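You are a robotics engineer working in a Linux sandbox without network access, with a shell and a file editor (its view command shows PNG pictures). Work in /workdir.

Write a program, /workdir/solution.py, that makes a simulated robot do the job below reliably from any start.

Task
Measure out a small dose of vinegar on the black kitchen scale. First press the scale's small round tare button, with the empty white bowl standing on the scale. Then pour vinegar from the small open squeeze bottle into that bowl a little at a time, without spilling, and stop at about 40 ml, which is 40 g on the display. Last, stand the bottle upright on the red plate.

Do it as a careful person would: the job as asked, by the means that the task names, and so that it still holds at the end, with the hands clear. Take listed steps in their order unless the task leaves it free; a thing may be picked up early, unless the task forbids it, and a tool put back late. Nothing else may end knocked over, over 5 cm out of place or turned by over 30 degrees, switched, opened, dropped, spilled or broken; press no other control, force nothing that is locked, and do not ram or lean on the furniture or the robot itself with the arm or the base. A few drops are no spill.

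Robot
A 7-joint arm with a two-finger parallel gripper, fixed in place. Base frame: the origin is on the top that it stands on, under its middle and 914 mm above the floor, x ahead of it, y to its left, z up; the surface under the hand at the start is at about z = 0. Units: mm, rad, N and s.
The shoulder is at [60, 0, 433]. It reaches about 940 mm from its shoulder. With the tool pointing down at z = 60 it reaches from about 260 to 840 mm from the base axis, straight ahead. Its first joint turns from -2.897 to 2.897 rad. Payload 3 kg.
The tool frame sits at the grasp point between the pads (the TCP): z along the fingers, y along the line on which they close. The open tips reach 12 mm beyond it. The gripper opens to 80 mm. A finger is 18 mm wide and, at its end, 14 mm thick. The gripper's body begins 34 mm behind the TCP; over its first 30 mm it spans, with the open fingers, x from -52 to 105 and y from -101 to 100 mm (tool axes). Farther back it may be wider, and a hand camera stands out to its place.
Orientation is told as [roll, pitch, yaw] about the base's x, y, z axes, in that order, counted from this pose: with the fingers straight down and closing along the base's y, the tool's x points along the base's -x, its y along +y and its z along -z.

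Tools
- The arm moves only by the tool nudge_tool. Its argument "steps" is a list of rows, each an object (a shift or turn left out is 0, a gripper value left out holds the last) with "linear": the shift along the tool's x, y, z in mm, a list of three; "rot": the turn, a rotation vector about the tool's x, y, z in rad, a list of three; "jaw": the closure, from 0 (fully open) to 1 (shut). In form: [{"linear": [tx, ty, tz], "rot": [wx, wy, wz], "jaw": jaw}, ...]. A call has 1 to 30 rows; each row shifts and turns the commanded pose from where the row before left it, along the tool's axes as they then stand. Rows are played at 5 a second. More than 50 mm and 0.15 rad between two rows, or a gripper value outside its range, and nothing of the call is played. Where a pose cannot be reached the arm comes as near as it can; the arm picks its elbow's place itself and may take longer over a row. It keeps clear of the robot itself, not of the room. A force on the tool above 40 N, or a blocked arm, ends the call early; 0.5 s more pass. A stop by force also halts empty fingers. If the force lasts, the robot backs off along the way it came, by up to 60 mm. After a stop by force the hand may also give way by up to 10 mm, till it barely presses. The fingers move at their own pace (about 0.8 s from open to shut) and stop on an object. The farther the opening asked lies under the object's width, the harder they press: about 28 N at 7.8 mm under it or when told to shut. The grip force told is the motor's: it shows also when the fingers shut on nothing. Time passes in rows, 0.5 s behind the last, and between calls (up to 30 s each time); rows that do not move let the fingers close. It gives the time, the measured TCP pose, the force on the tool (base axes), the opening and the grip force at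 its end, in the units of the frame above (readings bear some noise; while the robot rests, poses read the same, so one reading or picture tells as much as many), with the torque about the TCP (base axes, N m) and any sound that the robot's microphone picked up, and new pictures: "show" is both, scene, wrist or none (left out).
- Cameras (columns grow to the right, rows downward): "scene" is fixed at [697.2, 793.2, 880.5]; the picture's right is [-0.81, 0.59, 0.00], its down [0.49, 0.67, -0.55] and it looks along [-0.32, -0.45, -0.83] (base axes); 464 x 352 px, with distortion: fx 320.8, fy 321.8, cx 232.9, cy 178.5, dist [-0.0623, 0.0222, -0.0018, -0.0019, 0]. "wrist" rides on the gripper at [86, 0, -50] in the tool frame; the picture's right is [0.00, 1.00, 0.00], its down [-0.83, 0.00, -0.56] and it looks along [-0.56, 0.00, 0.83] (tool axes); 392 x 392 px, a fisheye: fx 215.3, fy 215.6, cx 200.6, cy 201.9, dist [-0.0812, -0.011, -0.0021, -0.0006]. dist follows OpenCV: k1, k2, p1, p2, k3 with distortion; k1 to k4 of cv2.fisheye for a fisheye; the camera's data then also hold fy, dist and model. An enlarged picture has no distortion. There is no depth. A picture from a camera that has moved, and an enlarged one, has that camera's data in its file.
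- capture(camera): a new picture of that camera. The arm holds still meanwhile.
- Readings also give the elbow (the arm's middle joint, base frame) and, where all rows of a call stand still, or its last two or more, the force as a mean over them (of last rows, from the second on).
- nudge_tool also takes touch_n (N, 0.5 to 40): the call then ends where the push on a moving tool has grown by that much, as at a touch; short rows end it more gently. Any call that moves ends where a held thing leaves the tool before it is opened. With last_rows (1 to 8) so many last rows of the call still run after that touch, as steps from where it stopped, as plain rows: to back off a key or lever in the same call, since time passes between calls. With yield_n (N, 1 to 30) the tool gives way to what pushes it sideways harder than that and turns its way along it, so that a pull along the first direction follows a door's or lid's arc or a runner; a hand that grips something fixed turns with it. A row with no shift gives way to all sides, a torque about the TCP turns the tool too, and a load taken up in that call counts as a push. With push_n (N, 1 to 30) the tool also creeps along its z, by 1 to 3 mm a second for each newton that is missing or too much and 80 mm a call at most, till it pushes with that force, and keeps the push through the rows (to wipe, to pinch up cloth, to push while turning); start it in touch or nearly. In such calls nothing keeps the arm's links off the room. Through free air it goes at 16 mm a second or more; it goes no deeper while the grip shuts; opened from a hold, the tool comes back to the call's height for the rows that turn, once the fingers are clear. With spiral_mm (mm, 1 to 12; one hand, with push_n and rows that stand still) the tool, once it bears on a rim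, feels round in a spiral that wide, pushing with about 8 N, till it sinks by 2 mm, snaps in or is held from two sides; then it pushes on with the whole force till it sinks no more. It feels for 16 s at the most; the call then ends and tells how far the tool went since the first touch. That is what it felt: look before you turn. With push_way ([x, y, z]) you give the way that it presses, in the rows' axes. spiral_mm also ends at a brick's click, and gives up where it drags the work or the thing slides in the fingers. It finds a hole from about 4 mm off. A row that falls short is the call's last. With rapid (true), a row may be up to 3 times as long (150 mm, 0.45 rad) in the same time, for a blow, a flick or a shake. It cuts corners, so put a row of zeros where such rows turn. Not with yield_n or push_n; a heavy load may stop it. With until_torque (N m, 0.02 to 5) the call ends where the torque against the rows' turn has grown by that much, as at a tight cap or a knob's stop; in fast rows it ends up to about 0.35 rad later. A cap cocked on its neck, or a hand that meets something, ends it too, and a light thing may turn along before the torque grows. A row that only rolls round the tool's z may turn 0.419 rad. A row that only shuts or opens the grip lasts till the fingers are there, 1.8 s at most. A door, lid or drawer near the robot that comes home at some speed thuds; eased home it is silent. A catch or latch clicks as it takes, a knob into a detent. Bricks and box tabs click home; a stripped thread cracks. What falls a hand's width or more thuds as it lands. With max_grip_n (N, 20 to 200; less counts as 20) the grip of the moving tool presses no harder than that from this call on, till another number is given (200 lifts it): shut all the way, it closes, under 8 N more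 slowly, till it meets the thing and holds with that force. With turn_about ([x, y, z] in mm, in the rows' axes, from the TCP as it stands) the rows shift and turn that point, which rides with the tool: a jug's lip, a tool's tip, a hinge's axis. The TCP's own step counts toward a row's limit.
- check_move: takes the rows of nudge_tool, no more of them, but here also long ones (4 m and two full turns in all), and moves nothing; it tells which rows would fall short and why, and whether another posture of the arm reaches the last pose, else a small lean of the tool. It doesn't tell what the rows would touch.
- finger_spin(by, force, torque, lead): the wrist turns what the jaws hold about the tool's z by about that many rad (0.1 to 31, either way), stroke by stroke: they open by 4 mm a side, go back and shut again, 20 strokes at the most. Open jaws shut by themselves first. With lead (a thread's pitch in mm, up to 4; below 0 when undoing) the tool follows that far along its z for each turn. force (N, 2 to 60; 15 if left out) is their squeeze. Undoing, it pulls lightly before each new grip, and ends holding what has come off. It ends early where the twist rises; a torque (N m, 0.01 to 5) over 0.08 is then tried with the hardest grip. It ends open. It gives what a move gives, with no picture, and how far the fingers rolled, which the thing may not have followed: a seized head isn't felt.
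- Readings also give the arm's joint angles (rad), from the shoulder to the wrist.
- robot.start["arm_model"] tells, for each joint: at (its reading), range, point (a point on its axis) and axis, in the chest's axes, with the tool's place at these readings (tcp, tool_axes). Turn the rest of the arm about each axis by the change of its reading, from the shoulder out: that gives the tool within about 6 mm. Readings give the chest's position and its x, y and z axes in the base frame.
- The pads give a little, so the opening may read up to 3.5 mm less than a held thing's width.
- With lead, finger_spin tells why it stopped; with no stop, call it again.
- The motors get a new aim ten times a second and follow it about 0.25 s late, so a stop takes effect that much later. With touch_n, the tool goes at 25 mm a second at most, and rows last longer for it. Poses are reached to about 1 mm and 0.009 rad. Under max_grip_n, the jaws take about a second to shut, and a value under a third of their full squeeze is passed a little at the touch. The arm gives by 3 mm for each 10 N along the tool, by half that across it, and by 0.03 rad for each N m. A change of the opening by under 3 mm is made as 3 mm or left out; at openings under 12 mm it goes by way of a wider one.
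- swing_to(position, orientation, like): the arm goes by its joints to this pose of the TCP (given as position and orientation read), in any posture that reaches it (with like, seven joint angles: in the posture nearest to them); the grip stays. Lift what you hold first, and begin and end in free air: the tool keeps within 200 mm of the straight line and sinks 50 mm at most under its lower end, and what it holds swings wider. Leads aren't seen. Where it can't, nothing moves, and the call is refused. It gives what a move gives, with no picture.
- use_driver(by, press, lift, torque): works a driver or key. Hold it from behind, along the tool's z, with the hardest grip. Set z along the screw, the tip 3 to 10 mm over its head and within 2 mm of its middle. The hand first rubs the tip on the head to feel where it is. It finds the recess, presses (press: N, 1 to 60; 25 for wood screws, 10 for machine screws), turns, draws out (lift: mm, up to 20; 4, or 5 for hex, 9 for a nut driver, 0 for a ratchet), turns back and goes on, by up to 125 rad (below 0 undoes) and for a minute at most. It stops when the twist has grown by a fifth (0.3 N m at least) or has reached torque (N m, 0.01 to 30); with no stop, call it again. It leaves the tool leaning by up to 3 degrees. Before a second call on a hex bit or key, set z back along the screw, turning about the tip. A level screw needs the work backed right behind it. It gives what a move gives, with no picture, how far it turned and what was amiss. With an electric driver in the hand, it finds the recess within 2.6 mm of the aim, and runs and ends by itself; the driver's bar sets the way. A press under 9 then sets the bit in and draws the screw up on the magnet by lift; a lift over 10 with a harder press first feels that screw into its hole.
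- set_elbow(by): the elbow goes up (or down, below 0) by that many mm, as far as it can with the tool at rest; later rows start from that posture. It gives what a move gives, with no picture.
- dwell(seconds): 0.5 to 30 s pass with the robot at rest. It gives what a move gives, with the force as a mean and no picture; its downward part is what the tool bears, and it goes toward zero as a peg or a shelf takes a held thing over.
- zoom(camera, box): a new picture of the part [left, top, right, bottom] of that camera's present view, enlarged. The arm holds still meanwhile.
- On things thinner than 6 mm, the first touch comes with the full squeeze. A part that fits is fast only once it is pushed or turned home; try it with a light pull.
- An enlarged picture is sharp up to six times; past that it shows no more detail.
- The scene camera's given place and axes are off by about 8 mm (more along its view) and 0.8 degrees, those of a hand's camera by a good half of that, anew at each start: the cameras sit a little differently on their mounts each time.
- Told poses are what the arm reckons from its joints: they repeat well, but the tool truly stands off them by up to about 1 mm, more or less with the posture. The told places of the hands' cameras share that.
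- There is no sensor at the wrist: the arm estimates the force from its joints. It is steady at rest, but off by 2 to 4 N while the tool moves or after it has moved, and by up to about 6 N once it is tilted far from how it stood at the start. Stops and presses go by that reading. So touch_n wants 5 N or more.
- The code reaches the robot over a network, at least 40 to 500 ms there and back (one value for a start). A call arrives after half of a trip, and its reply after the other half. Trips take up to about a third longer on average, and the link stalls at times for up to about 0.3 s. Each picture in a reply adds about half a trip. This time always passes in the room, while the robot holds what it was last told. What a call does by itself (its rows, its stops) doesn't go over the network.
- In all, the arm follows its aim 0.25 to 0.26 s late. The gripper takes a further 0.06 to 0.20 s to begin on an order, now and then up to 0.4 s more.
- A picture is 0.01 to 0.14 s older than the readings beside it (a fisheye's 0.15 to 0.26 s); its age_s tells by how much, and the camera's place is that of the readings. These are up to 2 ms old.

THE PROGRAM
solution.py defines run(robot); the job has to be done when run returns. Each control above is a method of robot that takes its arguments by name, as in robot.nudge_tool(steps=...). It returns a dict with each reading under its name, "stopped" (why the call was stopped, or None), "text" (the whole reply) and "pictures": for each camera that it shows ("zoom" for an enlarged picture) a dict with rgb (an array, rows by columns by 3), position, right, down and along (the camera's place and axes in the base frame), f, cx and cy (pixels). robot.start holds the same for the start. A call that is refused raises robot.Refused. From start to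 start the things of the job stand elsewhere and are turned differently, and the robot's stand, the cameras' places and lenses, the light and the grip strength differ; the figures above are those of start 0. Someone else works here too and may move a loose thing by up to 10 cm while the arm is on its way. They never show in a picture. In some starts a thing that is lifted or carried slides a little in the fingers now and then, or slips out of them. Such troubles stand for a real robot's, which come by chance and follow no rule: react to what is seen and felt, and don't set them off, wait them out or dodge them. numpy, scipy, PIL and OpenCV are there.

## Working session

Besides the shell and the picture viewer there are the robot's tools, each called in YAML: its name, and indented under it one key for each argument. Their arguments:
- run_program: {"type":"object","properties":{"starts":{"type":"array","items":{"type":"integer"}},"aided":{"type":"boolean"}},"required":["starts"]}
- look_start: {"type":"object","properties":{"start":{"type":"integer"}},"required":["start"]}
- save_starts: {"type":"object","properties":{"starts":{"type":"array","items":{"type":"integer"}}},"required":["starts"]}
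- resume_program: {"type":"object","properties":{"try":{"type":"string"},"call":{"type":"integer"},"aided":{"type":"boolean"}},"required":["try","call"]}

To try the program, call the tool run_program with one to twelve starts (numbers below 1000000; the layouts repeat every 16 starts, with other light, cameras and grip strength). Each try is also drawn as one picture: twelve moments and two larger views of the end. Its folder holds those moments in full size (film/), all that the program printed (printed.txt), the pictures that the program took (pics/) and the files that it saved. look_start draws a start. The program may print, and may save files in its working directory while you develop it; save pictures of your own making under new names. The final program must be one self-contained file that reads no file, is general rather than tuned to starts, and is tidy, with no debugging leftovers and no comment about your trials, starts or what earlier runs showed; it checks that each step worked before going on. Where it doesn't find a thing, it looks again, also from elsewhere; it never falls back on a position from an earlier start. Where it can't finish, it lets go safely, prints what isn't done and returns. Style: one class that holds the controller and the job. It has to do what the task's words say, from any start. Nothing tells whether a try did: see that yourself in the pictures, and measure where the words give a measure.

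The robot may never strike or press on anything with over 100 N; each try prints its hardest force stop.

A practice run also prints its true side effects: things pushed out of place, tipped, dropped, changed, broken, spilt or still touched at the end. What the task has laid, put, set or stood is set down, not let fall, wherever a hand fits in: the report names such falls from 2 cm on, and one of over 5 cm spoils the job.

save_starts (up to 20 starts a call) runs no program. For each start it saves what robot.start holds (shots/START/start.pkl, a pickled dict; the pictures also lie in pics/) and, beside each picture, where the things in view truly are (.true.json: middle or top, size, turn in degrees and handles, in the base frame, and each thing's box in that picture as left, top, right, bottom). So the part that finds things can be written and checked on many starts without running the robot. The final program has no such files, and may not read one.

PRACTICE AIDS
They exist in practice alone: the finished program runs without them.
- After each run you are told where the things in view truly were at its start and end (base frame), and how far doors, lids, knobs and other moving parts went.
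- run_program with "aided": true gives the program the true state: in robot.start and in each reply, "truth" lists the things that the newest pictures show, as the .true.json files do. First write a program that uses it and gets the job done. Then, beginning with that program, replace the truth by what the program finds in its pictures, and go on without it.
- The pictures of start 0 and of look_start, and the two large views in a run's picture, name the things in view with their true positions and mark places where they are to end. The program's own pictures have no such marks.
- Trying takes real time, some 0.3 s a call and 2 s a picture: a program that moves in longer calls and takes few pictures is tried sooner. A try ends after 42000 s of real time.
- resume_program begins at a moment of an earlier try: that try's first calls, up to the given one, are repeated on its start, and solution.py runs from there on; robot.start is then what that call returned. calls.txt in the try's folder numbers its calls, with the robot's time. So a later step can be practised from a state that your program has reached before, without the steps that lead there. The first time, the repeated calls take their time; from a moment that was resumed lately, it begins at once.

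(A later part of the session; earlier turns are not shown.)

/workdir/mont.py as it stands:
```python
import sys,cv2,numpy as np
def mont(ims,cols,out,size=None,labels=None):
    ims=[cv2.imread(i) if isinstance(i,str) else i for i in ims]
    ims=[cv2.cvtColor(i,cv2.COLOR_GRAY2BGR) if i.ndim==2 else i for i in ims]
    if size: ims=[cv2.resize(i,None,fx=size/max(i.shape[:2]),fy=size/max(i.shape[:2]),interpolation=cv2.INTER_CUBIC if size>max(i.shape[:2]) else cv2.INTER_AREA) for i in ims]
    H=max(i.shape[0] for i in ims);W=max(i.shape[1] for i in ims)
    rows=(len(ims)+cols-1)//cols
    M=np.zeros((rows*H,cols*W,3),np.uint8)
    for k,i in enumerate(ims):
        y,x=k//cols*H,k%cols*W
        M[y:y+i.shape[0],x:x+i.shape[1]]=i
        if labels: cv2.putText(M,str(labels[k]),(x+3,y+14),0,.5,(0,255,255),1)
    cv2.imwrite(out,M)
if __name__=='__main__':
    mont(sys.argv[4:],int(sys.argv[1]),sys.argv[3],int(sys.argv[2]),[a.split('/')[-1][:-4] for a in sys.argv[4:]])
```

```bash
cd /workdir && cat -n solution.py | sed -n 420,820p
```

```text
   420	    def take(self, reply):
   421	        self.readings = reply
   422	        axes = Rotation.from_euler("xyz", reply["orientation"]).as_matrix() @ FINGERS_DOWN
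   423	        self.pose = np.array(reply["position"], float), axes
   424	
   425	    def holding(self):
   426	        return self.grip is not None and abs(self.readings["finger_gap"] - 2 * BOTTLE_RADII[0]) < 8
   427	
   428	    def move(self, *poses, stride=45, swing=8, touch=None):
   429	        """Runs through the poses; with touch (N), it may end at a contact and tells whether it did."""
   430	        rows = rows_through([self.aim, *poses], stride, swing)
   431	        options = {"touch_n": touch} if touch else {}
   432	        for first in range(0, len(rows), 30):
   433	            self.take(self.robot.nudge_tool(steps=rows[first:first + 30], **options))
   434	            if self.readings["stopped"]:
   435	                break
   436	        stopped = self.readings["stopped"]
   437	        miss = np.linalg.norm(self.pose[0] - poses[-1][0])
   438	        twist = np.degrees(Rotation.from_matrix(self.pose[1].T @ poses[-1][1]).magnitude())
   439	        self.aim = self.pose if stopped or miss > 1.8 or twist > 1 else poses[-1]
   440	        if stopped or miss > 1.8 or twist > 1: print("DBG move", poses[-1][0].round(), round(miss, 1), round(twist, 1), (stopped or "")[:50], self.readings["joint angles"], self.readings["contact_force"])
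   441	        if self.grip is not None and not self.holding():
   442	            raise RuntimeError("the bottle has left the fingers")
   443	        if not (stopped and touch) and (miss > 10 or twist > 5):
   444	            raise RuntimeError(f"the arm did not get there ({stopped or 'out of reach'})")
   445	        return bool(stopped)
   446	
   447	    def route(self, pose):
   448	        """Poses that rise, cross above the things on the counter and sink to the given one."""
   449	        level = max(CRUISE_HEIGHT, min(self.aim[0][2], 320), pose[0][2])
   450	        return [(np.r_[position[:2], level], axes) for position, axes in (self.aim, pose)] + [pose]
   451	
   452	    def travel(self, pose):
   453	        if np.linalg.norm(pose[0] - self.aim[0]) > 25 and min(pose[0][2], self.aim[0][2]) < CRUISE_HEIGHT:
   454	            poses = self.route(pose)
   455	        else:
   456	            poses = [pose]
   457	        self.move(*poses, stride=45 if self.grip is None else 30)
   458	
   459	    def reaches(self, *poses):
   460	        rows = rows_through([self.aim, *self.route(poses[0]), *poses[1:]], 200, 40)
   461	        text = self.robot.check_move(steps=rows[:30])["text"]
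   462	        if "fall short" in text: print("DBG check", len(rows), text)
   463	        return "fall short" not in text
   464	
   465	    def set_jaw(self, jaw):
   466	        self.take(self.robot.nudge_tool(steps=[{"jaw": jaw}] * 4, max_grip_n=30))
   467	
   468	    def release(self):
   469	        """Opens the fingers and lifts them clear."""
   470	        self.grip = None
   471	        self.set_jaw(0.0)
   472	        position, axes = self.aim
   473	        if position[2] < CRUISE_HEIGHT:
   474	            self.move((position + 80 * UP, axes), stride=25)
   475	
   476	    def wait(self, seconds):
   477	        self.take(self.robot.dwell(seconds=seconds))
   478	
   479	    # Looking
   480	
   481	    def view_of(self, picture, camera):
   482	        return make_view(picture, self.pose[1], self.mount) if camera == "wrist" else make_view(picture)
   483	
   484	    def look(self, camera="wrist"):
   485	        reply = self.robot.capture(camera=camera)
   486	        self.truth = reply.get("truth", [])  # DBG
   487	        return self.view_of(reply["pictures"][camera], camera)
   488	
   489	    def zoom(self, point, radius, camera="wrist"):
   490	        """An enlarged view of the given radius round a point."""
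   491	        view = self.first_views[camera]
   492	        if camera == "wrist":
   493	            point = self.first_pose[0] + self.first_pose[1] @ self.pose[1].T @ (point - self.pose[0])
   494	        size = np.array(view.rgb.shape[1::-1])
   495	        half = np.clip(radius * view.focal[0] / np.linalg.norm(point - view.eye), 33, size.min() / 2)
   496	        middle = np.clip(project(view, point), half, size - half)
   497	        box = np.r_[middle - half, middle + half].astype(int).tolist()
   498	        return self.view_of(self.robot.zoom(camera=camera, box=box)["pictures"]["zoom"], camera)
   499	
   500	    def look_at(self, point, axes, distance):
   501	        self.travel((point - axes @ (CAMERA_AT + distance * CAMERA_AXIS), axes))
   502	
   503	    def surveys(self):
   504	        """Views from both cameras, first as the arm stands and then from places over the counter."""
   505	        for direction in (None, 45, 5, 80, -35):
   506	            if direction is not None:
   507	                place = SHOULDER + 430 * heading(direction) + 250 * UP
   508	                if self.grip is None:
   509	                    self.travel((place + 90 * UP, hand_axes(direction, 0)))
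   510	                else:
   511	                    self.travel(grip_pose(place, direction + GRIP_HEADINGS[0], self.grip))
   512	            for camera in ("scene", "wrist"):
   513	                yield camera, self.look(camera)
   514	
   515	    # The scale
   516	
   517	    def on_scale(self, offset):
   518	        return self.display + turn(self.yaw * UP) @ offset
   519	
   520	    def find_scale(self):
   521	        for _, survey in self.surveys():
   522	            for s0, guess, _ in scales_in(survey)[:2]:
   523	                self.look_at(guess, hand_axes(bearing(guess), 0), 340)
   524	                view = self.look()
   525	                for s1, self.bowl, yaw in scales_in(view)[:1]:
   526	                    fits = [fit_rectangle(view, DISPLAY_SIZE, self.bowl - turn(way * UP) @ TO_BOWL, way, 30, 6, 2)
   527	                            for way in (yaw, yaw + 180)]
   528	                    score, self.display, self.yaw = max(fits, key=lambda fit: fit[0])
   529	                    print("DBG scale", round(s0, 2), round(s1, 2), [round(f[0], 2) for f in fits], self.bowl, self.display.round(1), round(self.yaw, 1))
   530	                    if score > 0.35:
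   531	                        return
   532	        raise RuntimeError("the scale with its bowl is not to be seen")
   533	
   534	    def sight_display(self, reach):
   535	        """Updates the display's place from an enlarged view, which it returns; None if not there."""
   536	        view = self.zoom(self.display + SCALE_TOP * UP, 42 + reach)
   537	        score, middle, yaw = fit_rectangle(view, DISPLAY_SIZE, self.display, self.yaw, reach, reach / 2, 1.5)
   538	        if reach > 4 or score < 0.55: print("DBG display", round(score, 2), middle.round(1), round(yaw, 1))
   539	        if score < 0.35:
   540	            return None
   541	        self.display, self.yaw = middle, yaw
   542	        return view
   543	
   544	    def calibrate(self):
   545	        """Finds how the wrist camera sits on its mount, so that three views of the display agree."""
   546	        sightings = []
   547	        for pitch, spin in ((0, 0), (22, 85), (25, 165)):
   548	            self.look_at(self.display + SCALE_TOP * UP, hand_axes(bearing(self.display), pitch, spin), 250)
   549	            view = self.sight_display(21)
   550	            if view is None:
   551	                raise RuntimeError("the display is not where it was seen")
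   552	            sightings.append((view.picture, self.pose[1], display_edges(view, self.display, self.yaw)))
   553	
   554	        def misfit(unknowns):
   555	            mount, middle, yaw = unknowns[:6], np.r_[unknowns[6:8], 0], unknowns[8]
   556	            points, tangents = rectangle(DISPLAY_SIZE, yaw, np.zeros(3))
   557	            errors = [0.6 * mount / np.repeat((3, 0.35), 3)]
   558	            for picture, axes, pixels in sightings:
   559	                view = make_view(picture, axes, mount)
   560	                rays = np.c_[(pixels - view.centre) / view.focal, np.ones(len(pixels))] @ view.axes
   561	                seen = view.eye + rays * (SCALE_TOP - view.eye[2]) / rays[:, 2:]
   562	                errors.append(np.cross(seen - middle - points, tangents)[:, 2])
   563	            return np.concatenate(errors)
   564	
   565	        fit = least_squares(misfit, np.r_[self.mount, self.display[:2], self.yaw], loss="soft_l1")
   566	        print("DBG calib", fit.x.round(2), fit.fun[6:].std().round(2), abs(fit.fun[6:]).max().round(2))
   567	        if fit.fun[6:].std() > 1:
   568	            raise RuntimeError("the views of the display do not agree")
   569	        self.mount, self.display, self.yaw = fit.x[:6], np.r_[fit.x[6:8], 0], fit.x[8]
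   570	
   571	    def weigh(self):
   572	        for reach in (3, 9, 21):
   573	            view = self.sight_display(reach)
   574	            grams = read_display(view, self.display, self.yaw) if view else None
   575	            if grams is not None:
   576	                return grams
   577	        raise RuntimeError("the display cannot be read")
   578	
   579	    def tare(self):
   580	        self.find_plate()
   581	        self.bottle = next(self.bottle_guesses(), None)
   582	        self.find_scale()
   583	        self.calibrate()
   584	        score, self.bowl = fit_place(bowl_score, self.look(), self.on_scale(TO_BOWL), 40, 2)
   585	        print("DBG bowl", round(score, 2), self.bowl)
   586	        if score < 0.28:
   587	            raise RuntimeError("the bowl is not on the scale")
   588	        self.find_bottle()
   589	        pose = self.clear_press()
   590	        if pose is None:
   591	            self.stand_on_plate()
   592	            pose = self.clear_press()
   593	        if pose is None:
   594	            raise RuntimeError("the tare button is out of reach")
   595	        axes = pose[1]
   596	        for force in (8, 15, 28):
   597	            self.travel((pose[0] + 130 * UP, axes))
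   598	            print("DBG before tare", self.weigh(), self.display.round(1), round(self.yaw, 1))
   599	            pose = press_pose(self.on_scale(TO_BUTTON), axes)
   600	            self.move((pose[0] + 8 * UP, axes), stride=25)
   601	            self.move((pose[0] - (4 + 0.4 * force) * UP, axes), stride=1.5, touch=force)
   602	            print("DBG press", (self.pose[0] - pose[0]).round(1), self.readings.get("heard"), self.readings["contact_force"])
   603	            self.move((pose[0] + 130 * UP, axes), stride=25)
   604	            self.wait(1)
   605	            if self.weigh() == 0:
   606	                print("The scale is tared.")
   607	                return
   608	        raise RuntimeError("the display does not show 0 g")
   609	
   610	    def clear_press(self):
   611	        """A pose on the button that the arm reaches without touching the bottle, or None."""
   612	        for direction, pitch, spin in PRESS_POSTURES:
   613	            position, axes = press_pose(self.on_scale(TO_BUTTON), hand_axes(self.yaw + direction, pitch, spin))
   614	            points = hand_points(80) @ axes.T + position
   615	            room = apart(points[points[:, 2] < BOTTLE_HEIGHTS[-1] + 10], self.bottle).min() - BOTTLE_RADII[0]
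   616	            print("DBG room", direction, round(room))
   617	            if room > 12 and self.reaches((position + 130 * UP, axes), (position - 3 * UP, axes)):
   618	                return position, axes
   619	        return None
   620	
   621	    # The bottle
   622	
   623	    def inspect_bottle(self, place, reach, camera="wrist"):
   624	        fit = fit_place(bottle_score, self.zoom(place + 58 * UP, 80 + reach, camera), place, reach, 1.5)
   625	        print("DBG bottle", camera, reach, round(fit[0], 2), fit[1].round(1))
   626	        return fit
   627	
   628	    def sight_bottle(self):
   629	        """Updates the bottle's place from the wrist camera; tells whether it is there or near by."""
   630	        score, place = self.inspect_bottle(self.bottle, 30)
   631	        if score < 0.35:
   632	            score, place = self.inspect_bottle(fit_place(bottle_score, self.look(), self.bottle, 130, 2)[1], 30)
   633	        if score > 0.3:
   634	            self.bottle = np.r_[place[:2], PLATE_FLOOR if apart(place, self.plate) < PLATE_RADIUS else 0]
   635	        return score > 0.3
   636	
   637	    def bottle_guesses(self):
   638	        if self.bottle is not None:
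   639	            yield self.bottle
   640	        for camera, survey in self.surveys():
   641	            fits = []
   642	            for place in likely_places(bottle_score, survey, 5, 0.13):
   643	                fits.append(self.inspect_bottle(place, 24, camera))
   644	                if fits[-1][0] > 0.38:
   645	                    break
   646	            yield from (place for score, place in sorted(fits, key=lambda fit: -fit[0])[:2] if score > 0.3)
   647	
   648	    def find_bottle(self):
   649	        for self.bottle in self.bottle_guesses():
   650	            self.look_at(self.bottle + 58 * UP, hand_axes(bearing(self.bottle) + GRIP_HEADINGS[0], 15), 300)
   651	            if self.sight_bottle():
   652	                return
   653	        self.bottle = None
   654	        raise RuntimeError("the bottle is not to be seen standing")
   655	
   656	    def grip_heading(self, foot, grip, obstacles):
   657	        """A heading from which the arm reaches the bottle at foot, with the low camera clear."""
   658	        for offset in GRIP_HEADINGS:
   659	            position, axes = grip_pose(foot, bearing(foot) + offset, grip)
   660	            camera = position + axes @ CAMERA_AT
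   661	            if (all(apart(camera, place) > radius + 30 for place, radius in obstacles)
   662	                    and self.reaches((position - 80 * axes[:, 2], axes), (position, axes))):
   663	                return bearing(foot) + offset
   664	        raise RuntimeError("there is no way to reach the bottle's place")
   665	
   666	    def pick_up(self):
   667	        self.find_bottle()
   668	        score, place = fit_place(plate_score, self.look(), self.plate, 130, 4)
   669	        print("DBG plate", round(score, 2), place)
   670	        if score > 0.5:
   671	            self.plate = place
   672	        obstacles = [(self.bowl, BOWL_RADIUS)]
   673	        if apart(self.bottle, self.plate) > PLATE_RADIUS:
   674	            obstacles.append((self.plate, PLATE_RADIUS))
   675	        for _ in range(4):
   676	            expected = self.bottle
   677	            direction = self.grip_heading(expected, GRIP, obstacles)
   678	            self.look_at(expected + 58 * UP, hand_axes(direction, 15), 200)
   679	            if not self.sight_bottle():
   680	                self.find_bottle()
   681	            elif apart(self.bottle, expected) < 10:
   682	                position, axes = grip_pose(self.bottle, direction, GRIP)
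   683	                self.move((position - 85 * axes[:, 2], axes), (position - 60 * axes[:, 2], axes), stride=20)
   684	                if self.inspect_bottle(self.bottle, 3)[0] > 0.2:
   685	                    break
   686	        else:
   687	            raise RuntimeError("the bottle does not stay in its place")
   688	        if self.move((position, axes), stride=5, touch=7):
   689	            if np.linalg.norm(self.pose[0] - position) > 6:
   690	                raise RuntimeError("the hand touched something on its way to the bottle")
   691	            self.move((self.aim[0] - 3 * axes[:, 2], axes))
   692	        self.set_jaw(1.0)
   693	        self.grip, self.picked_from = GRIP, (self.bottle, direction)
   694	        print("DBG grip", round(direction - bearing(self.bottle)), self.readings["finger_gap"], self.readings["finger_force"])
   695	        if not self.holding():
   696	            raise RuntimeError("the fingers did not close on the bottle")
   697	        self.move((self.aim[0] + 110 * UP, axes), stride=15)
   698	        self.check_grip()
   699	
   700	    def check_grip(self):
   701	        """Measures how the bottle sits in the fingers and tells whether it has slid."""
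   702	        view = self.look()
   703	        score, grip = best_fit(lambda grips, slack: held_score(view, self.pose, grips, slack / 2),
   704	                               self.grip * [1, 1, 0, 1], (18, 9, 3, 21), 1.5)
   705	        DBG.append(("held", view.picture, view.eye, view.axes, self.pose, grip))
   706	        print("DBG held", round(score, 2), grip.round(1), self.readings["finger_gap"], self.readings["clock"])
   707	        for t in self.truth:  # DBG
   708	            if "vinegar" in t["name"]: F = self.pose[1] @ FINGERS_DOWN @ turn(48 * LEFT); print("   DBG truth", ((self.pose[0] - t["centre"]) @ F + 58 * UP).round(1), t["tilt"], round(np.degrees(np.arccos(F[2, 2])), 1))
   709	        slid = score > 0.3 and (abs(grip - self.grip)[[0, 1, 3]] > 3.5).any()
   710	        if slid:
   711	            self.grip = grip
   712	        return slid
   713	
   714	    # Pouring
   715	
   716	    def tilt_to(self, tilt):
   717	        tilts = np.linspace(self.tilt, tilt, 2 + int(abs(tilt - self.tilt) / 6))[1:]
   718	        self.move(*(pour_pose(self.bowl, self.yaw, step, self.grip) for step in tilts), stride=25, swing=7)
   719	        self.tilt = tilt
   720	
   721	    def hover_over_bowl(self):
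   722	        for _ in range(4):
   723	            expected, direction = self.bowl, self.yaw + POUR_HAND_HEADING
   724	            self.travel(grip_pose(expected - 50 * heading(direction) + 190 * UP, direction, self.grip))
   725	            score, self.bowl = fit_place(bowl_score, self.look(), expected, 120, 2)
   726	            print("DBG bowl", round(score, 2), self.bowl)
   727	            if score < 0.3:
   728	                self.bowl = expected
   729	                break
   730	            if apart(self.bowl, expected) < 10:
   731	                self.check_grip()
   732	                self.move(pour_pose(self.bowl, self.yaw, 0, self.grip), stride=25)
   733	                return
   734	            self.display = self.display + self.bowl - expected
   735	        raise RuntimeError("the bowl is not to be seen at rest")
   736	
   737	    def settled_weight(self):
   738	        grams = self.weigh()
   739	        for _ in range(6):
   740	            self.wait(1.5)
   741	            before, grams = grams, self.weigh()
   742	            if grams == before:
   743	                break
   744	        return grams
   745	
   746	    def pour_portion(self, grams, goal):
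   747	        """Tilts on whenever the flow stalls, until the display reaches the goal."""
   748	        changed = self.readings["clock"]
   749	        while grams < goal:
   750	            if self.readings["clock"] - changed < 1.4:
   751	                self.wait(0.5)
   752	            elif self.tilt < FULL_TILT:
   753	                self.tilt_to(self.tilt + np.clip((DOSE - grams) / 14, 0.5, 2.5))
   754	                changed = self.readings["clock"]
   755	            else:
   756	                raise RuntimeError(f"no more vinegar comes, at {grams} g")
   757	            before, grams = grams, self.weigh()
   758	            if grams: POURS.append(f"{self.tilt:.1f}/{grams}")  # DBG
   759	            if grams > before:
   760	                changed = self.readings["clock"]
   761	
   762	    def pour(self):
   763	        if not self.holding():
   764	            self.pick_up()
   765	        self.hover_over_bowl()
   766	        self.tilt_to(DRY_TILT)
   767	        grams, running = self.settled_weight(), DRY_TILT
   768	        while grams < DOSE - 1:
   769	            self.tilt_to(running - 6 if self.check_grip() else running)
   770	            self.pour_portion(grams, min(grams + PORTION - 2, DOSE - 1))
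   771	            running = self.tilt - 1.5
   772	            self.tilt_to(self.tilt - 10)
   773	            grams = self.settled_weight()
   774	            POURS.append(f"[{grams}]")  # DBG
   775	        self.tilt_to(DRY_TILT)
   776	        self.grams = self.settled_weight()
   777	        self.tilt_to(0)
   778	
   779	    # The plate
   780	
   781	    def find_plate(self):
   782	        for _, survey in self.surveys():
   783	            for self.plate in likely_places(plate_score, survey, 1, 0.45):
   784	                print("DBG plate", self.plate, plate_score(survey, self.plate[None], 4).round(2))
   785	                return
   786	        raise RuntimeError("the plate is not to be seen")
   787	
   788	    def sight_plate(self):
   789	        """Updates the plate's place from the wrist camera; tells whether it has stayed."""
   790	        expected = self.plate
   791	        score, self.plate = fit_place(plate_score, self.look(), expected, 130, 4)
   792	        print("DBG sight plate", round(score, 2), self.plate)
   793	        if score < 0.3:
   794	            self.find_plate()
   795	        return score >= 0.3 and apart(self.plate, expected) < 12
   796	
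   797	    def set_down(self, foot, direction):
   798	        """Lowers the bottle from just above until it stands, and lets go."""
   799	        self.move(grip_pose(foot + 8 * UP, direction, self.grip), stride=10)
   800	        if not self.move(grip_pose(foot - 10 * UP, direction, self.grip), stride=1.5, touch=6):
   801	            raise RuntimeError("the bottle's foot met nothing")
   802	        print("DBG set down", (self.pose[0] - grip_pose(foot, direction, self.grip)[0]).round(1))
   803	        self.bottle = foot
   804	        self.release()
   805	
   806	    def stand_on_plate(self):
   807	        if not self.holding():
   808	            if self.stands_on_plate():
   809	                return
   810	            self.pick_up()
   811	        for _ in range(5):
   812	            direction = self.grip_heading(self.plate + PLATE_FLOOR * UP, self.grip, [(self.bowl, BOWL_RADIUS)])
   813	            self.travel(grip_pose(self.plate - 70 * heading(direction) + 140 * UP, direction, self.grip))
   814	            if self.sight_plate():
   815	                self.check_grip()
   816	                self.move(grip_pose(self.plate + 45 * UP, direction, self.grip), stride=20)
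   817	                if self.sight_plate():
   818	                    break
   819	        else:
   820	            raise RuntimeError("the plate does not stay in its place")
```

```bash
cd /workdir && cat -n solution.py | sed -n '820,$p'; cat ed.py dv.py t15.py; ls runs
```

```text
   820	            raise RuntimeError("the plate does not stay in its place")
   821	        self.check_grip()
   822	        self.set_down(self.plate + PLATE_FLOOR * UP, direction)
   823	        if not self.stands_on_plate():
   824	            raise RuntimeError("the bottle does not stand on the plate")
   825	
   826	    def stands_on_plate(self):
   827	        self.find_bottle()
   828	        self.sight_plate()
   829	        return apart(self.bottle, self.plate) < 30
   830	
   831	    def put_back(self):
   832	        """Sets a bottle that is still held down where it was taken from."""
   833	        if self.holding():
   834	            foot, direction = self.picked_from
   835	            self.travel(grip_pose(foot + 45 * UP, direction, self.grip))
   836	            self.set_down(foot, direction)
   837	
   838	
   839	def run(robot):
   840	    import pickle; np.set_printoptions(suppress=True, precision=2, legacy="1.25")  # DBG
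   841	    VinegarDoser(robot).run()
   842	    pickle.dump(DBG, open("dbg.pkl", "wb"))
   843	    print("DBG pours", " ".join(POURS))
class Ed:
    def __init__(s): s.s=open('/workdir/solution.py').read()
    def rep(s,a,b,n=1):
        assert s.s.count(a)==n,(a,s.s.count(a)); s.s=s.s.replace(a,b)
    def between(s,a,b,new):
        i=s.s.index(a); j=s.s.index(b,i); s.s=s.s[:i]+new+s.s[j:]
    def save(s): open('/workdir/solution.py','w').write(s.s); compile(s.s,'solution.py','exec')
import pickle,sys
import solution as S
from solution import *
from mont import mont
from t12 import draw
def load(run):
    out=[]
    for e in pickle.load(open(f'{run}/dbg.pkl','rb')):
        v=make_view(e[1]); v.eye,v.axes=e[2],e[3]; out.append((e[0],v,*e[4:]))
    return out
def overlay(e,k=2):
    name,v=e[:2]
    if name=='held':
        pose,g=e[2:]; F=pose[1]@FINGERS_DOWN@turn(g[0]*LEFT); foot=pose[0]-F@g[1:]
        P,T=(a[0]@F.T for a in bottle_outline(((v.eye-foot)@F)[None])); return draw(v,P+foot,edge_support(v,P+foot,T,.5),k),'held'
    s,f=fit_place(getattr(S,name),v,*e[2:])
    if name=='bottle_score': P,T=(a[0] for a in bottle_outline((v.eye-f)[None]))
    elif name=='bowl_score': P,T=ring(BOWL_RADIUS,BOWL_TOP)
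    else: P,T=ring(PLATE_RADIUS,PLATE_RIM)
    return draw(v,P+f,edge_support(v,P+f,T,.5),k),f'{name} {s:.2f}'
if __name__=='__main__':
    E=load(sys.argv[1]); 
    if len(sys.argv)==2: print([(i,e[0][:4],e[3] if e[0]!='held' else '') for i,e in enumerate(E)])
    else:
        o=[overlay(E[int(i)]) for i in sys.argv[2:]]; mont([a for a,b in o],3,'view/a.png',600,[b for a,b in o])
from dv import *
import json,glob
def pic(f):
    j=json.load(open(f[:-4]+'.json')); j['rgb']=cv2.imread(f)[:,:,::-1]; j['position']=np.array(j['position']); return j
if __name__=='__main__':
    print(open('runs/010_start2/calls.txt').read()[:900])
    Z=sorted(glob.glob('runs/010_start2/pics/*zoom.png')); ims=[cv2.imread(Z[5])]; print(json.load(open(Z[5][:-4]+'.json')))
    E=load('runs/010_start4'); P=[e for e in E if e[0]=='plate_score']
    ims+=[overlay(P[k])[0] for k in (1,2)]
    mont(ims,3,'view/a.png',600)
    Z=sorted(glob.glob('runs/010_start4/pics/*zoom.png')); print(len(Z))
    mont(Z[56:92],9,'view/b.png',200,[z[-12:-9] for z in Z[56:92]])
002_start6
003_start15
004_start31
007_start0
008_start0
009_start0
010_start1
010_start2
010_start3
010_start4
```

```bash
cd /workdir && ls runs/010_start4 runs/010_start4/film; cat runs/010_start4/printed.txt | cut -c1-400 | tail -80; cat runs/010_start3/printed.txt | tail -5 | cut -c1-3000; cat t12.py t4.py mont.py
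```

```text
runs/010_start4:
calls.txt
dbg.pkl
film
film.png
pics
printed.txt
solution.py

runs/010_start4/film:
00_0s.png
01_4s.png
02_30s.png
03_53s.png
04_82s.png
05_104s.png
06_131s.png
07_167s.png
08_209s.png
09_245s.png
10_307s.png
11_363s.png
DBG display 0.54 [525.5 517.3   0. ] 49.3
DBG display 0.54 [525.5 517.3   0. ] 49.3
DBG display 0.54 [525.9 517.3   0. ] 49.3
DBG display 0.54 [525.9 517.    0. ] 49.3
DBG display 0.45 [525.5 517.3   0. ] 50.7
DBG display 0.54 [525.5 517.3   0. ] 49.3
DBG display 0.37 [526.3 518.1   0. ] 50.7
DBG display 0.53 [525.9 517.    0. ] 49.3
DBG display 0.55 [525.5 517.    0. ] 49.3
DBG held 0.55 [48.4 -4.2  1.1 83. ] 48.2 214.8
   DBG truth [-4.4 -0.1 84.2] 82 82.6
DBG move [492. 569. 124.] 1.8 0.4  [1.82, 1.361, -0.894, 1.817, 0.358, -0.187, -1.292] [-1.5, 4.0, -1.3]
DBG display 0.55 [525.5 517.3   0. ] 49.3
DBG display 0.55 [525.5 517.3   0. ] 49.3
DBG display 0.54 [525.5 517.3   0. ] 49.3
DBG display 0.53 [525.9 517.3   0. ] 49.3
DBG display 0.53 [525.5 517.3   0. ] 49.3
DBG display 0.53 [525.9 517.3   0. ] 49.3
DBG display 0.43 [525.5 517.3   0. ] 49.3
DBG display 0.52 [525.5 517.3   0. ] 49.3
DBG display 0.5 [525.1 517.3   0. ] 49.3
DBG display 0.52 [525.1 517.3   0. ] 49.3
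DBG sight plate 0.77 [ 70. 332.   0.]
DBG held 0.41 [50.6 -6.9  1.5 87.1] 47.2 266.0
   DBG truth [-5.   0.3 87.6] 2 0.2
DBG sight plate 0.48 [ 54. 339.   0.]
DBG sight plate 0.86 [ 65. 333.   0.]
DBG sight plate 0.88 [ 71. 330.   0.]
DBG held 0.37 [51.4 -7.2  1.1 86.4] 47.2 274.6
   DBG truth [-5.1 -0.1 87.9] 1 2.7
DBG sight plate 0.46 [ 54. 337.   0.]
DBG sight plate 0.83 [ 65. 332.   0.]
DBG sight plate 0.88 [ 69. 332.   0.]
DBG held 0.4 [52.9 -8.4  1.1 87.5] 47.2 283.1
   DBG truth [-5.1 -0.2 87.7] 1 2.7
DBG sight plate 0.43 [ 52. 338.   0.]
Trouble: the plate does not stay in its place
DBG sight plate 0.81 [ 68. 332.   0.]
DBG sight plate 0.87 [ 69. 332.   0.]
DBG held 0.41 [53.2 -7.6  1.1 86.8] 47.2 291.6
   DBG truth [-4.2 -0.3 88.4] 1 2.8
DBG sight plate 0.43 [ 51. 337.   0.]
DBG sight plate 0.81 [ 68. 333.   0.]
DBG sight plate 0.87 [ 69. 331.   0.]
DBG held 0.42 [54.  -8.4  1.1 86.4] 47.2 300.1
   DBG truth [-4.6  0.2 88. ] 1 2.7
DBG sight plate 0.44 [ 52. 337.   0.]
DBG sight plate 0.8 [ 66. 329.   0.]
Trouble: the plate does not stay in its place
DBG sight plate 0.87 [ 70. 332.   0.]
DBG held 0.44 [54.  -8.8  1.1 86.4] 47.2 308.5
   DBG truth [-5.  -0.1 87.9] 1 2.6
DBG sight plate 0.47 [ 53. 339.   0.]
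DBG sight plate 0.8 [ 67. 329.   0.]
DBG sight plate 0.87 [ 70. 330.   0.]
DBG held 0.41 [53.6 -8.4  1.5 86.8] 47.2 316.9
   DBG truth [-4.  -0.4 88.1] 2 2.7
DBG sight plate 0.46 [ 53. 337.   0.]
DBG sight plate 0.8 [ 70. 332.   0.]
DBG sight plate 0.87 [ 70. 332.   0.]
DBG held 0.38 [51.8 -7.6  1.1 87.9] 47.2 325.4
   DBG truth [-4.6  0.3 87.6] 1 3.0
DBG sight plate 0.45 [ 53. 340.   0.]
Trouble: the plate does not stay in its place
DBG sight plate 0.82 [ 67. 330.   0.]
DBG sight plate 0.87 [ 69. 332.   0.]
DBG held 0.43 [54.  -8.8  1.1 86.4] 47.2 334.2
   DBG truth [-5.2  0.1 87.6] 1 2.8
DBG sight plate 0.42 [ 51. 339.   0.]
DBG sight plate 0.81 [ 66. 331.   0.]
DBG sight plate 0.88 [ 68. 332.   0.]
DBG held 0.4 [54.4 -9.1  1.1 86.4] 47.2 343.0
   DBG truth [-4.7 -0.4 87.9] 2 2.7
DBG sight plate 0.46 [ 49. 341.   0.]
DBG sight plate 0.74 [ 66. 334.   0.]
Trouble: the plate does not stay in its place
DBG move [350. 265.  76.] 10.9 0.1 stopped in row 11: the force on the tool changed b [-0.667, 1.005, 0.915, 2.562, 0.66, 0.246, -2.564] [-1.9, 2.2, 2.0]
DBG set down [-0.1  0.1  0.9]
Not done: stand the bottle on the plate
DBG pours 87.0/4 87.0/9 [9] 85.5/11 85.5/12 85.5/12 87.5/13 87.5/16 87.5/17 [17] 86.0/15 86.0/15 87.8/15 87.8/17 87.8/15 89.6/18 89.6/22 89.6/23 89.6/25 [24] 88.1/24 88.1/24 89.2/24 89.2/25 89.2/25 90.3/25 90.3/26 90.3/26 91.3/27 91.3/29 91.3/30 91.3/31 91.3/31 91.9/31 91.9/31 92.6/31 92.6/33 [34] 91.1/34 91.1/34 91.6/34 91.6/34 92.1/34 92.1/34 92.1/34 92.6/34 92.6/34 93.1/34 93.1/35 93.1/35 93.6/
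DBG set down [ 0.1  0.8 -1.3]
DBG bottle wrist 30 0.47 [240.2 446.9   5. ]
DBG sight plate 0.87 [246. 437.   0.]
Done: 39 g are in the bowl and the bottle stands on the plate.
DBG pours 84.5/6 84.5/7 84.5/7 84.5/8 [8] 83.0/6 83.0/6 85.4/9 85.4/11 85.4/12 85.4/13 85.4/14 85.4/15 85.4/16 [14] 83.9/14 83.9/14 85.8/15 85.8/17 85.8/18 85.8/19 85.8/19 85.8/19 87.3/20 87.3/21 87.3/22 [21] 85.8/21 85.8/21 87.1/21 87.1/21 87.1/22 87.1/22 87.1/22 88.4/23 88.4/24 88.4/25 88.4/25 88.4/25 89.5/26 89.5/27 89.5/28 89.5/29 [29] 88.0/29 88.0/29 88.8/29 88.8/30 88.8/31 88.8/31 88.8/31 89.4/31 89.4/32 89.4/33 89.4/33 89.9/33 89.9/33 89.9/33 90.4/33 90.4/34 90.4/34 90.4/34 90.9/34 90.9/35 90.9/36 90.9/36 91.4/36 91.4/37 [37] 83.9/37 83.9/37 84.4/37 84.4/37 84.4/37 84.9/37 84.9/37 84.9/37 85.4/37 85.4/37 85.9/37 85.9/37 85.9/37 86.4/37 86.4/37 86.9/37 86.9/37 86.9/37 87.4/37 87.4/37 87.4/37 87.9/37 87.9/37 88.4/37 88.4/37 88.4/37 88.9/37 88.9/37 88.9/37 89.4/37 89.4/37 89.9/37 89.9/37 90.4/37 90.4/37 90.4/37 90.9/37 90.9/37 90.9/37 91.4/37 91.4/37 91.4/37 91.9/37 91.9/37 92.4/37 92.4/37 92.4/37 92.9/37 92.9/37 92.9/37 93.4/37 93.4/38 93.4/38 93.4/38 93.9/38 93.9/38 93.9/38 94.4/38 94.4/39 [39]
import pickle,time,json
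from solution import *
from mont import mont
def draw(v,P,S,k=2):
    im=cv2.resize(v.rgb[:,:,::-1],None,fx=k,fy=k,interpolation=cv2.INTER_CUBIC)
    for u,s in zip(project(v,P),S):
        cv2.circle(im,tuple(int(a) for a in (u+.5)*k),2,(0,255,0) if s>.5 else (0,255,255) if s>.2 else (0,0,255),-1)
    return im
if __name__=='__main__':
  L=pickle.load(open('runs/004_start31/log.pkl','rb')); ims=[]
  for n,r,pose in L:
    if n in('g3','w78','pl1'):
        best=None
        for dy in np.arange(-5,5,.5):
            v=make_view(r['pictures']['wrist'],pose[1],np.array([0,dy,0,0,0,0]))
            s,g=best_fit(lambda grips, slack: held_score(v,pose, grips, slack / 2),GRIP,(18,10,24),2)
            if best is None or s>best[0]: best=(s,g,dy,v)
        s,g,dy,v=best; print(n,s,g,dy)
        F=pose[1]@FINGERS_DOWN@turn(g[0]*LEFT); foot=pose[0]-F[:,0]*g[1]-F[:,2]*g[2]
        P,T=(a[0]@F.T for a in bottle_outline(((v.eye-foot)@F)[None])); ims.append(draw(v,P+foot,edge_support(v,P+foot,T,.25)))
    if n in('g0','g1','pl2'):
        v=make_view(r['pictures']['wrist'])
        s,f=fit_place(bottle_score,v,np.array([371,419,0.]) if n[0]=='g' else np.array([252,282,5.]),130,2)
        P,T=(a[0] for a in bottle_outline((v.eye-f)[None])); ims.append(draw(v,P+f,edge_support(v,P+f,T,.5)))
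  mont(ims,3,'view/a.png',660)
from vis import *
import pickle,json,time,sys
def truth(i):
    T={}
    for c in ['wrist','scene']:
        for t in json.load(open(f'shots/{i}/pics/000_{c}.true.json'))['things']: T[t['name']]=t
    return T
if __name__=='__main__':
  for i in range(56):
    d=pickle.load(open(f'shots/{i}/start.pkl','rb')); T=truth(i)
    v=make_view(d['pictures']['scene']); t0=time.time()
    P=in_reach(v,5)
    e=lambda p,n: np.linalg.norm(p[:2]-T[n]['centre'][:2])
    f=find_scales(v,P); 
    s=f'{i:2d} scale {f[0][1]:.2f} {f[0][2]:.2f} e{e(f[0][5],"small white bowl"):3.0f} yaw{np.degrees(f[0][4]):4.0f} | {f[0][0]:.2f}/{f[1][0]:.2f}'
    f=peaks(P,plate_score(v,P),2,150); s+=f' plate {f[0][0]:.2f} e{e(f[0][1],"red side plate"):3.0f} / {f[-1][0]:.2f}'
    P=in_reach(v,4)
    f=peaks(P,bottle_score(v,P),4,40); s+=' bottle '+' '.join(f'{a:.2f}({e(p,"vinegar squeeze bottle"):.0f})' for a,p in f)
    print(s,f'{time.time()-t0:.1f}s',flush=True)
import sys,cv2,numpy as np
def mont(ims,cols,out,size=None,labels=None):
    ims=[cv2.imread(i) if isinstance(i,str) else i for i in ims]
    ims=[cv2.cvtColor(i,cv2.COLOR_GRAY2BGR) if i.ndim==2 else i for i in ims]
    if size: ims=[cv2.resize(i,None,fx=size/max(i.shape[:2]),fy=size/max(i.shape[:2]),interpolation=cv2.INTER_CUBIC if size>max(i.shape[:2]) else cv2.INTER_AREA) for i in ims]
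    H=max(i.shape[0] for i in ims);W=max(i.shape[1] for i in ims)
    rows=(len(ims)+cols-1)//cols
    M=np.zeros((rows*H,cols*W,3),np.uint8)
    for k,i in enumerate(ims):
        y,x=k//cols*H,k%cols*W
        M[y:y+i.shape[0],x:x+i.shape[1]]=i
        if labels: cv2.putText(M,str(labels[k]),(x+3,y+14),0,.5,(0,255,255),1)
    cv2.imwrite(out,M)
if __name__=='__main__':
    mont(sys.argv[4:],int(sys.argv[1]),sys.argv[3],int(sys.argv[2]),[a.split('/')[-1][:-4] for a in sys.argv[4:]])
```

View /workdir/runs/010_start3/film.png

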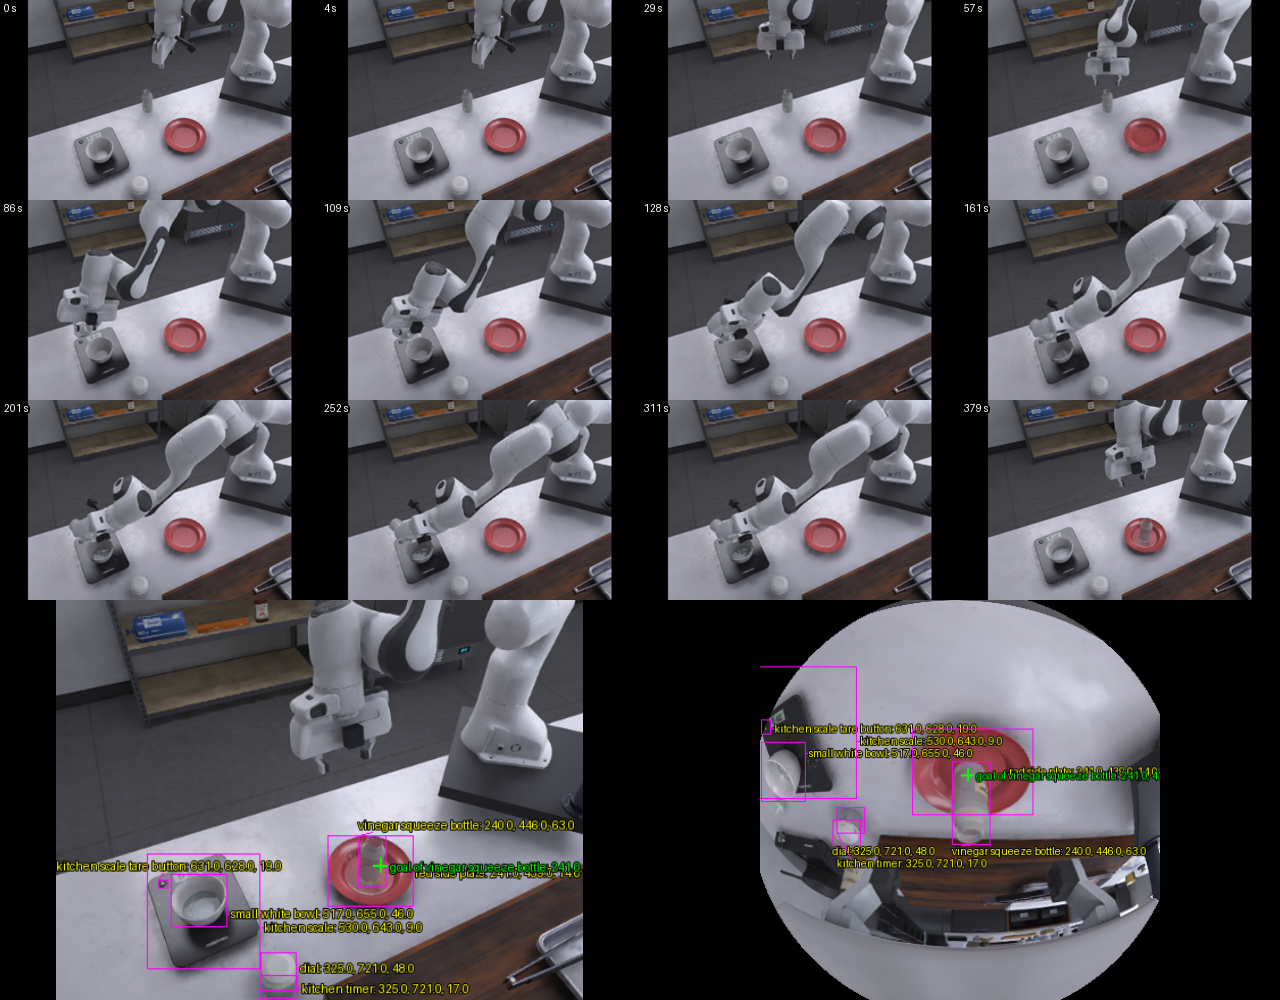

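```bash
cd /workdir && ls runs/010_start3/pics/*wrist.png; python3 mont.py 3 560 view/a.png $(ls runs/010_start3/pics/*wrist.png | sed -n '9,17p')
```

```text
runs/010_start3/pics/000_wrist.png
runs/010_start3/pics/002_wrist.png
runs/010_start3/pics/012_wrist.png
runs/010_start3/pics/022_wrist.png
runs/010_start3/pics/039_wrist.png
runs/010_start3/pics/043_wrist.png
runs/010_start3/pics/052_wrist.png
runs/010_start3/pics/055_wrist.png
runs/010_start3/pics/056_wrist.png
runs/010_start3/pics/063_wrist.png
runs/010_start3/pics/180_wrist.png
runs/010_start3/pics/210_wrist.png
runs/010_start3/pics/240_wrist.png
runs/010_start3/pics/281_wrist.png
runs/010_start3/pics/338_wrist.png
runs/010_start3/pics/474_wrist.png
runs/010_start3/pics/475_wrist.png
runs/010_start3/pics/478_wrist.png
runs/010_start3/pics/479_wrist.png
runs/010_start3/pics/486_wrist.png
```

View /workdir/view/a.png

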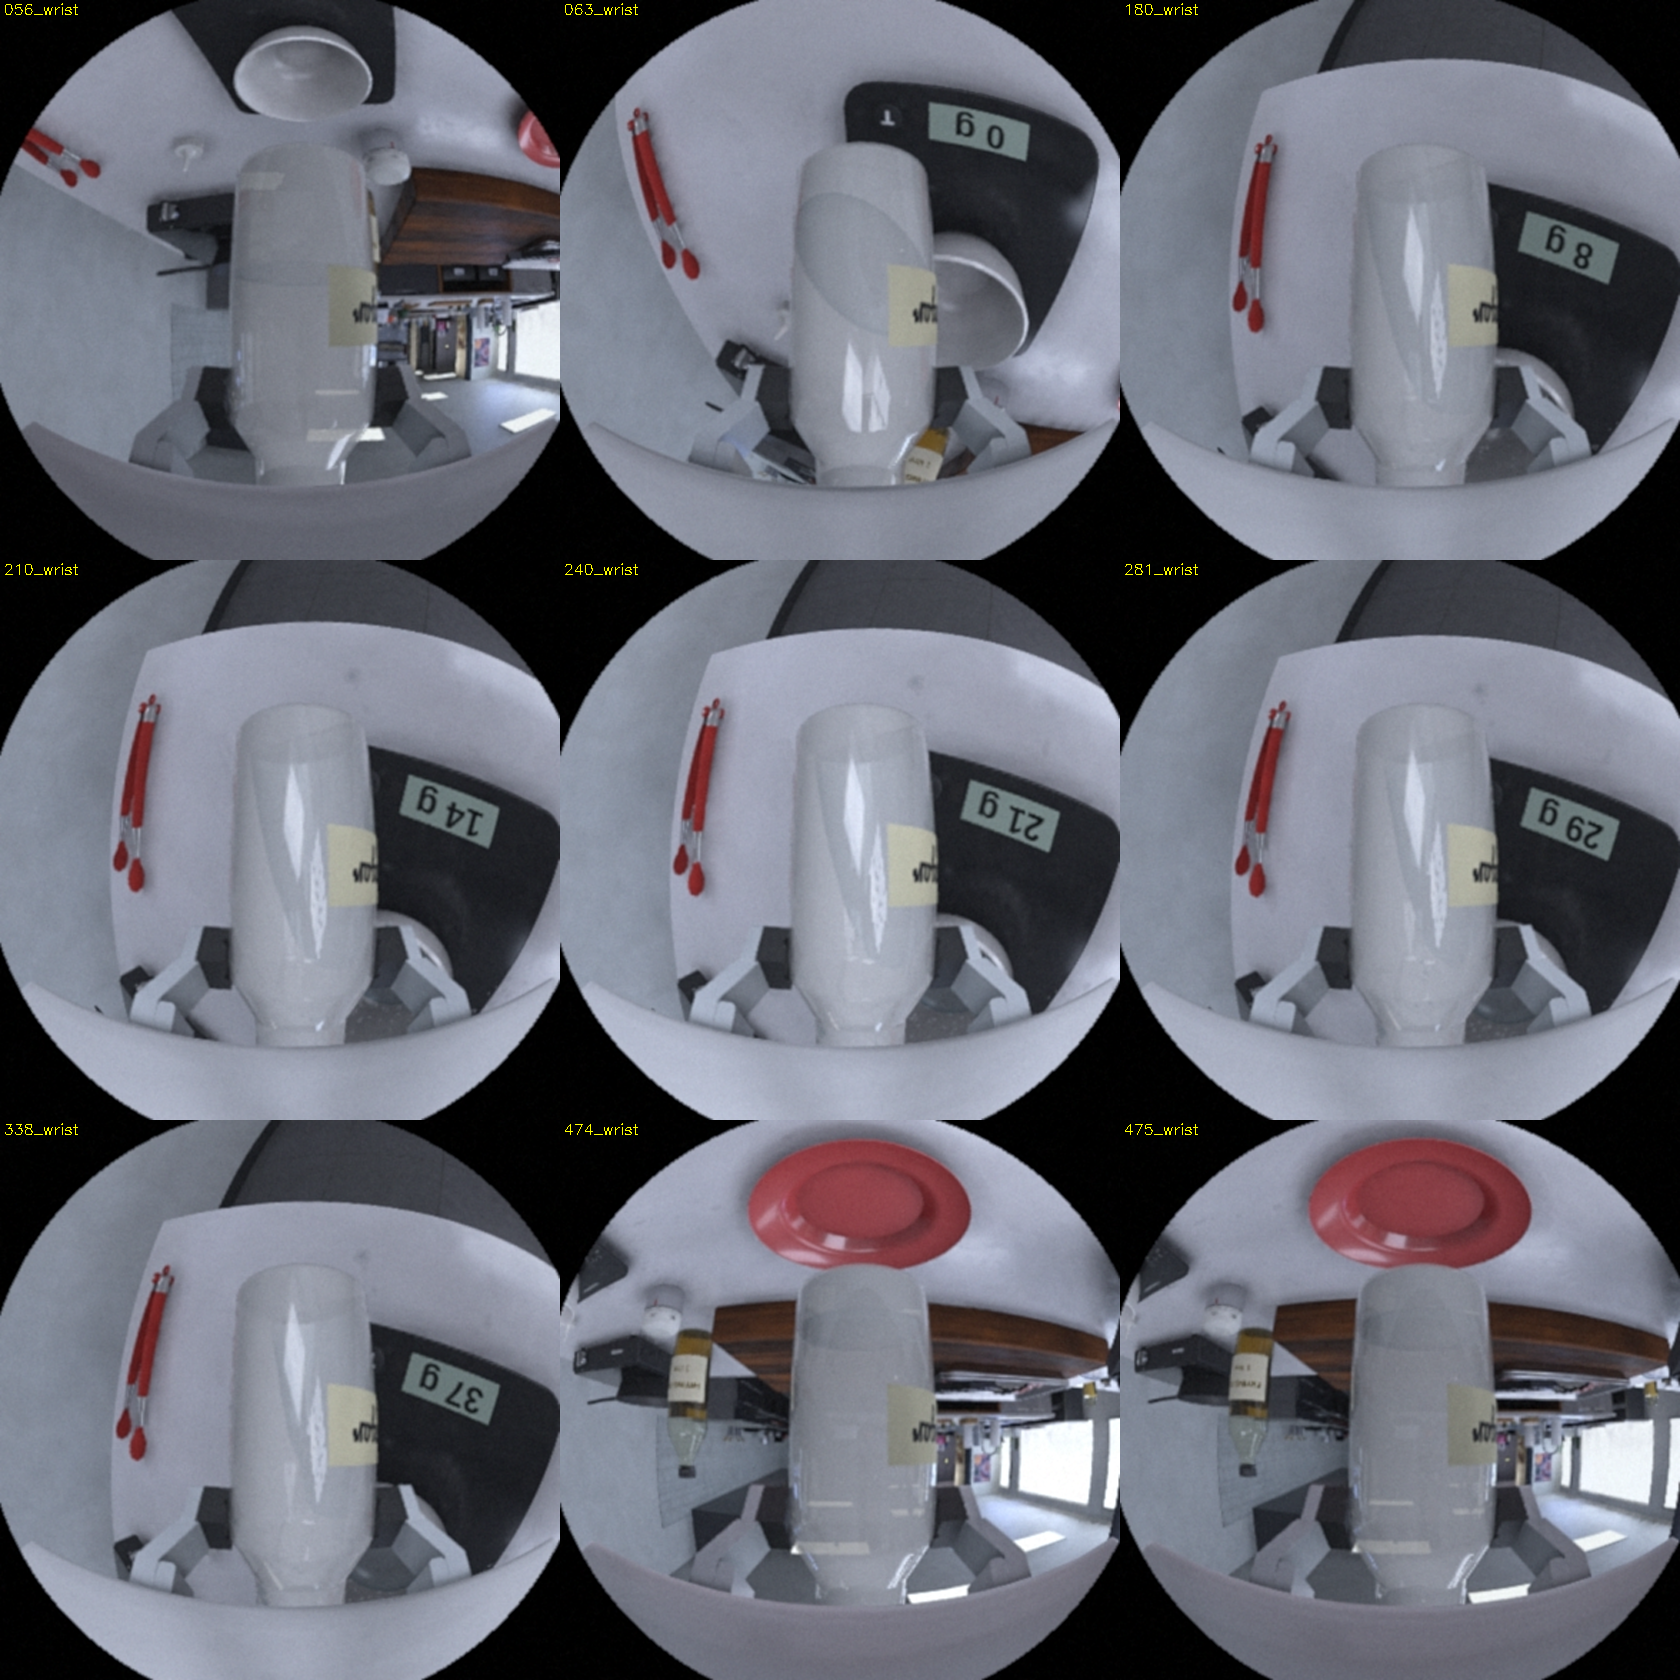

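```bash
cd /workdir && cp solution.py dev.py && grep -n "" runs/010_start3/calls.txt | sed -n '55,70p;165,185p;465,490p' | cut -c1-170; head -30 runs/010_start3/printed.txt | cut -c1-200
```

```text
55:55 86.4 s zoom
56:56 87.6 s dwell
57:57 87.7 s zoom
58:58 88.6 s nudge_tool
59:59 88.8 s zoom
60:60 90.0 s dwell
61:61 90.1 s zoom
62:62 91.0 s nudge_tool
63:63 91.1 s zoom
64:64 92.3 s dwell
65:65 92.5 s zoom
66:66 93.7 s dwell
67:67 93.8 s zoom
68:68 94.7 s nudge_tool
69:69 94.8 s zoom
70:70 96.1 s dwell
165:165 159.3 s zoom
166:166 160.6 s dwell
167:167 160.7 s zoom
168:168 161.9 s dwell
169:169 162.1 s zoom
170:170 163.3 s dwell
171:171 163.4 s zoom
172:172 164.7 s dwell
173:173 164.8 s zoom
174:174 166.0 s dwell
175:175 166.2 s zoom
176:176 167.4 s dwell
177:177 167.5 s zoom
178:178 169.1 s nudge_tool
179:179 169.2 s zoom
180:180 171.4 s dwell
181:181 171.6 s zoom
182:182 173.8 s dwell
183:183 173.9 s zoom
184:184 176.2 s dwell
185:185 176.3 s zoom
DBG plate [256. 468.   0.] [1.]
DBG bottle scene 24 0.38 [466.1 374.2   0. ]
DBG bottle scene 24 0.18 [454.4 661.6   0. ]
DBG bottle scene 24 0.21 [585.  703.2   0. ]
DBG bottle scene 24 0.18 [548.4 742.    0. ]
DBG bottle scene 24 0.12 [ 395.5 -598.     0. ]
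DBG scale 0.3 0.25 [0.72, 0.22] [508. 652.   0.] [587.5 588.8   0. ] 47.8
DBG display 0.65 [590.5 589.9   0. ] 48.5
DBG display 0.43 [595.  580.6   0. ] 48.5
DBG display 0.46 [602.2 583.6   0. ] 48.5
DBG calib [ -0.24  -5.28  -2.99   0.21  -0.07   0.1  596.81 587.68  48.57] 0.08 0.23
DBG bowl 0.52 [521.83 655.82   0.  ]
DBG bottle wrist 30 0.37 [454.1 345.4   0. ]
DBG room -50 153
DBG before tare 135 [597.6 588.1   0. ] 48.6
DBG move [639. 584.  32.] 4.3 0.7  [0.728, 1.569, 0.29, 0.618, -0.951, 0.759, -1.932] [-1.4, -0.8, 10.3]
DBG press [ 1.3  1.3 -3.4] click [-1.4, -0.8, 10.3]
DBG move [639. 584. 169.] 3.8 0.6  [0.66, 1.154, 0.305, 1.052, -0.955, 0.801, -1.88] [2.2, 1.5, -1.2]
The scale is tared.
DBG bottle wrist 30 0.38 [454.5 345.    0. ]
DBG plate 0.92 [249. 438.   0.]
DBG bottle wrist 30 0.32 [454.5 344.2   0. ]
DBG bottle wrist 30 0.32 [454.2 344.5   0. ]
DBG bottle wrist 3 0.29 [452.4 349.4   0. ]
DBG grip 70 48.9 30.0
DBG held 0.46 [45.4 -5.4  1.1 86.4] 48.9 67.2
   DBG truth [-4.6 -0.5 82.9] 0 0.3
DBG bowl 0.55 [517.83 654.82   0.  ]
DBG held 0.49 [47.2 -6.9  1.1 86.4] 48.9 73.2
   DBG truth [-5.  -0.6 84.2] 0 0.1
```

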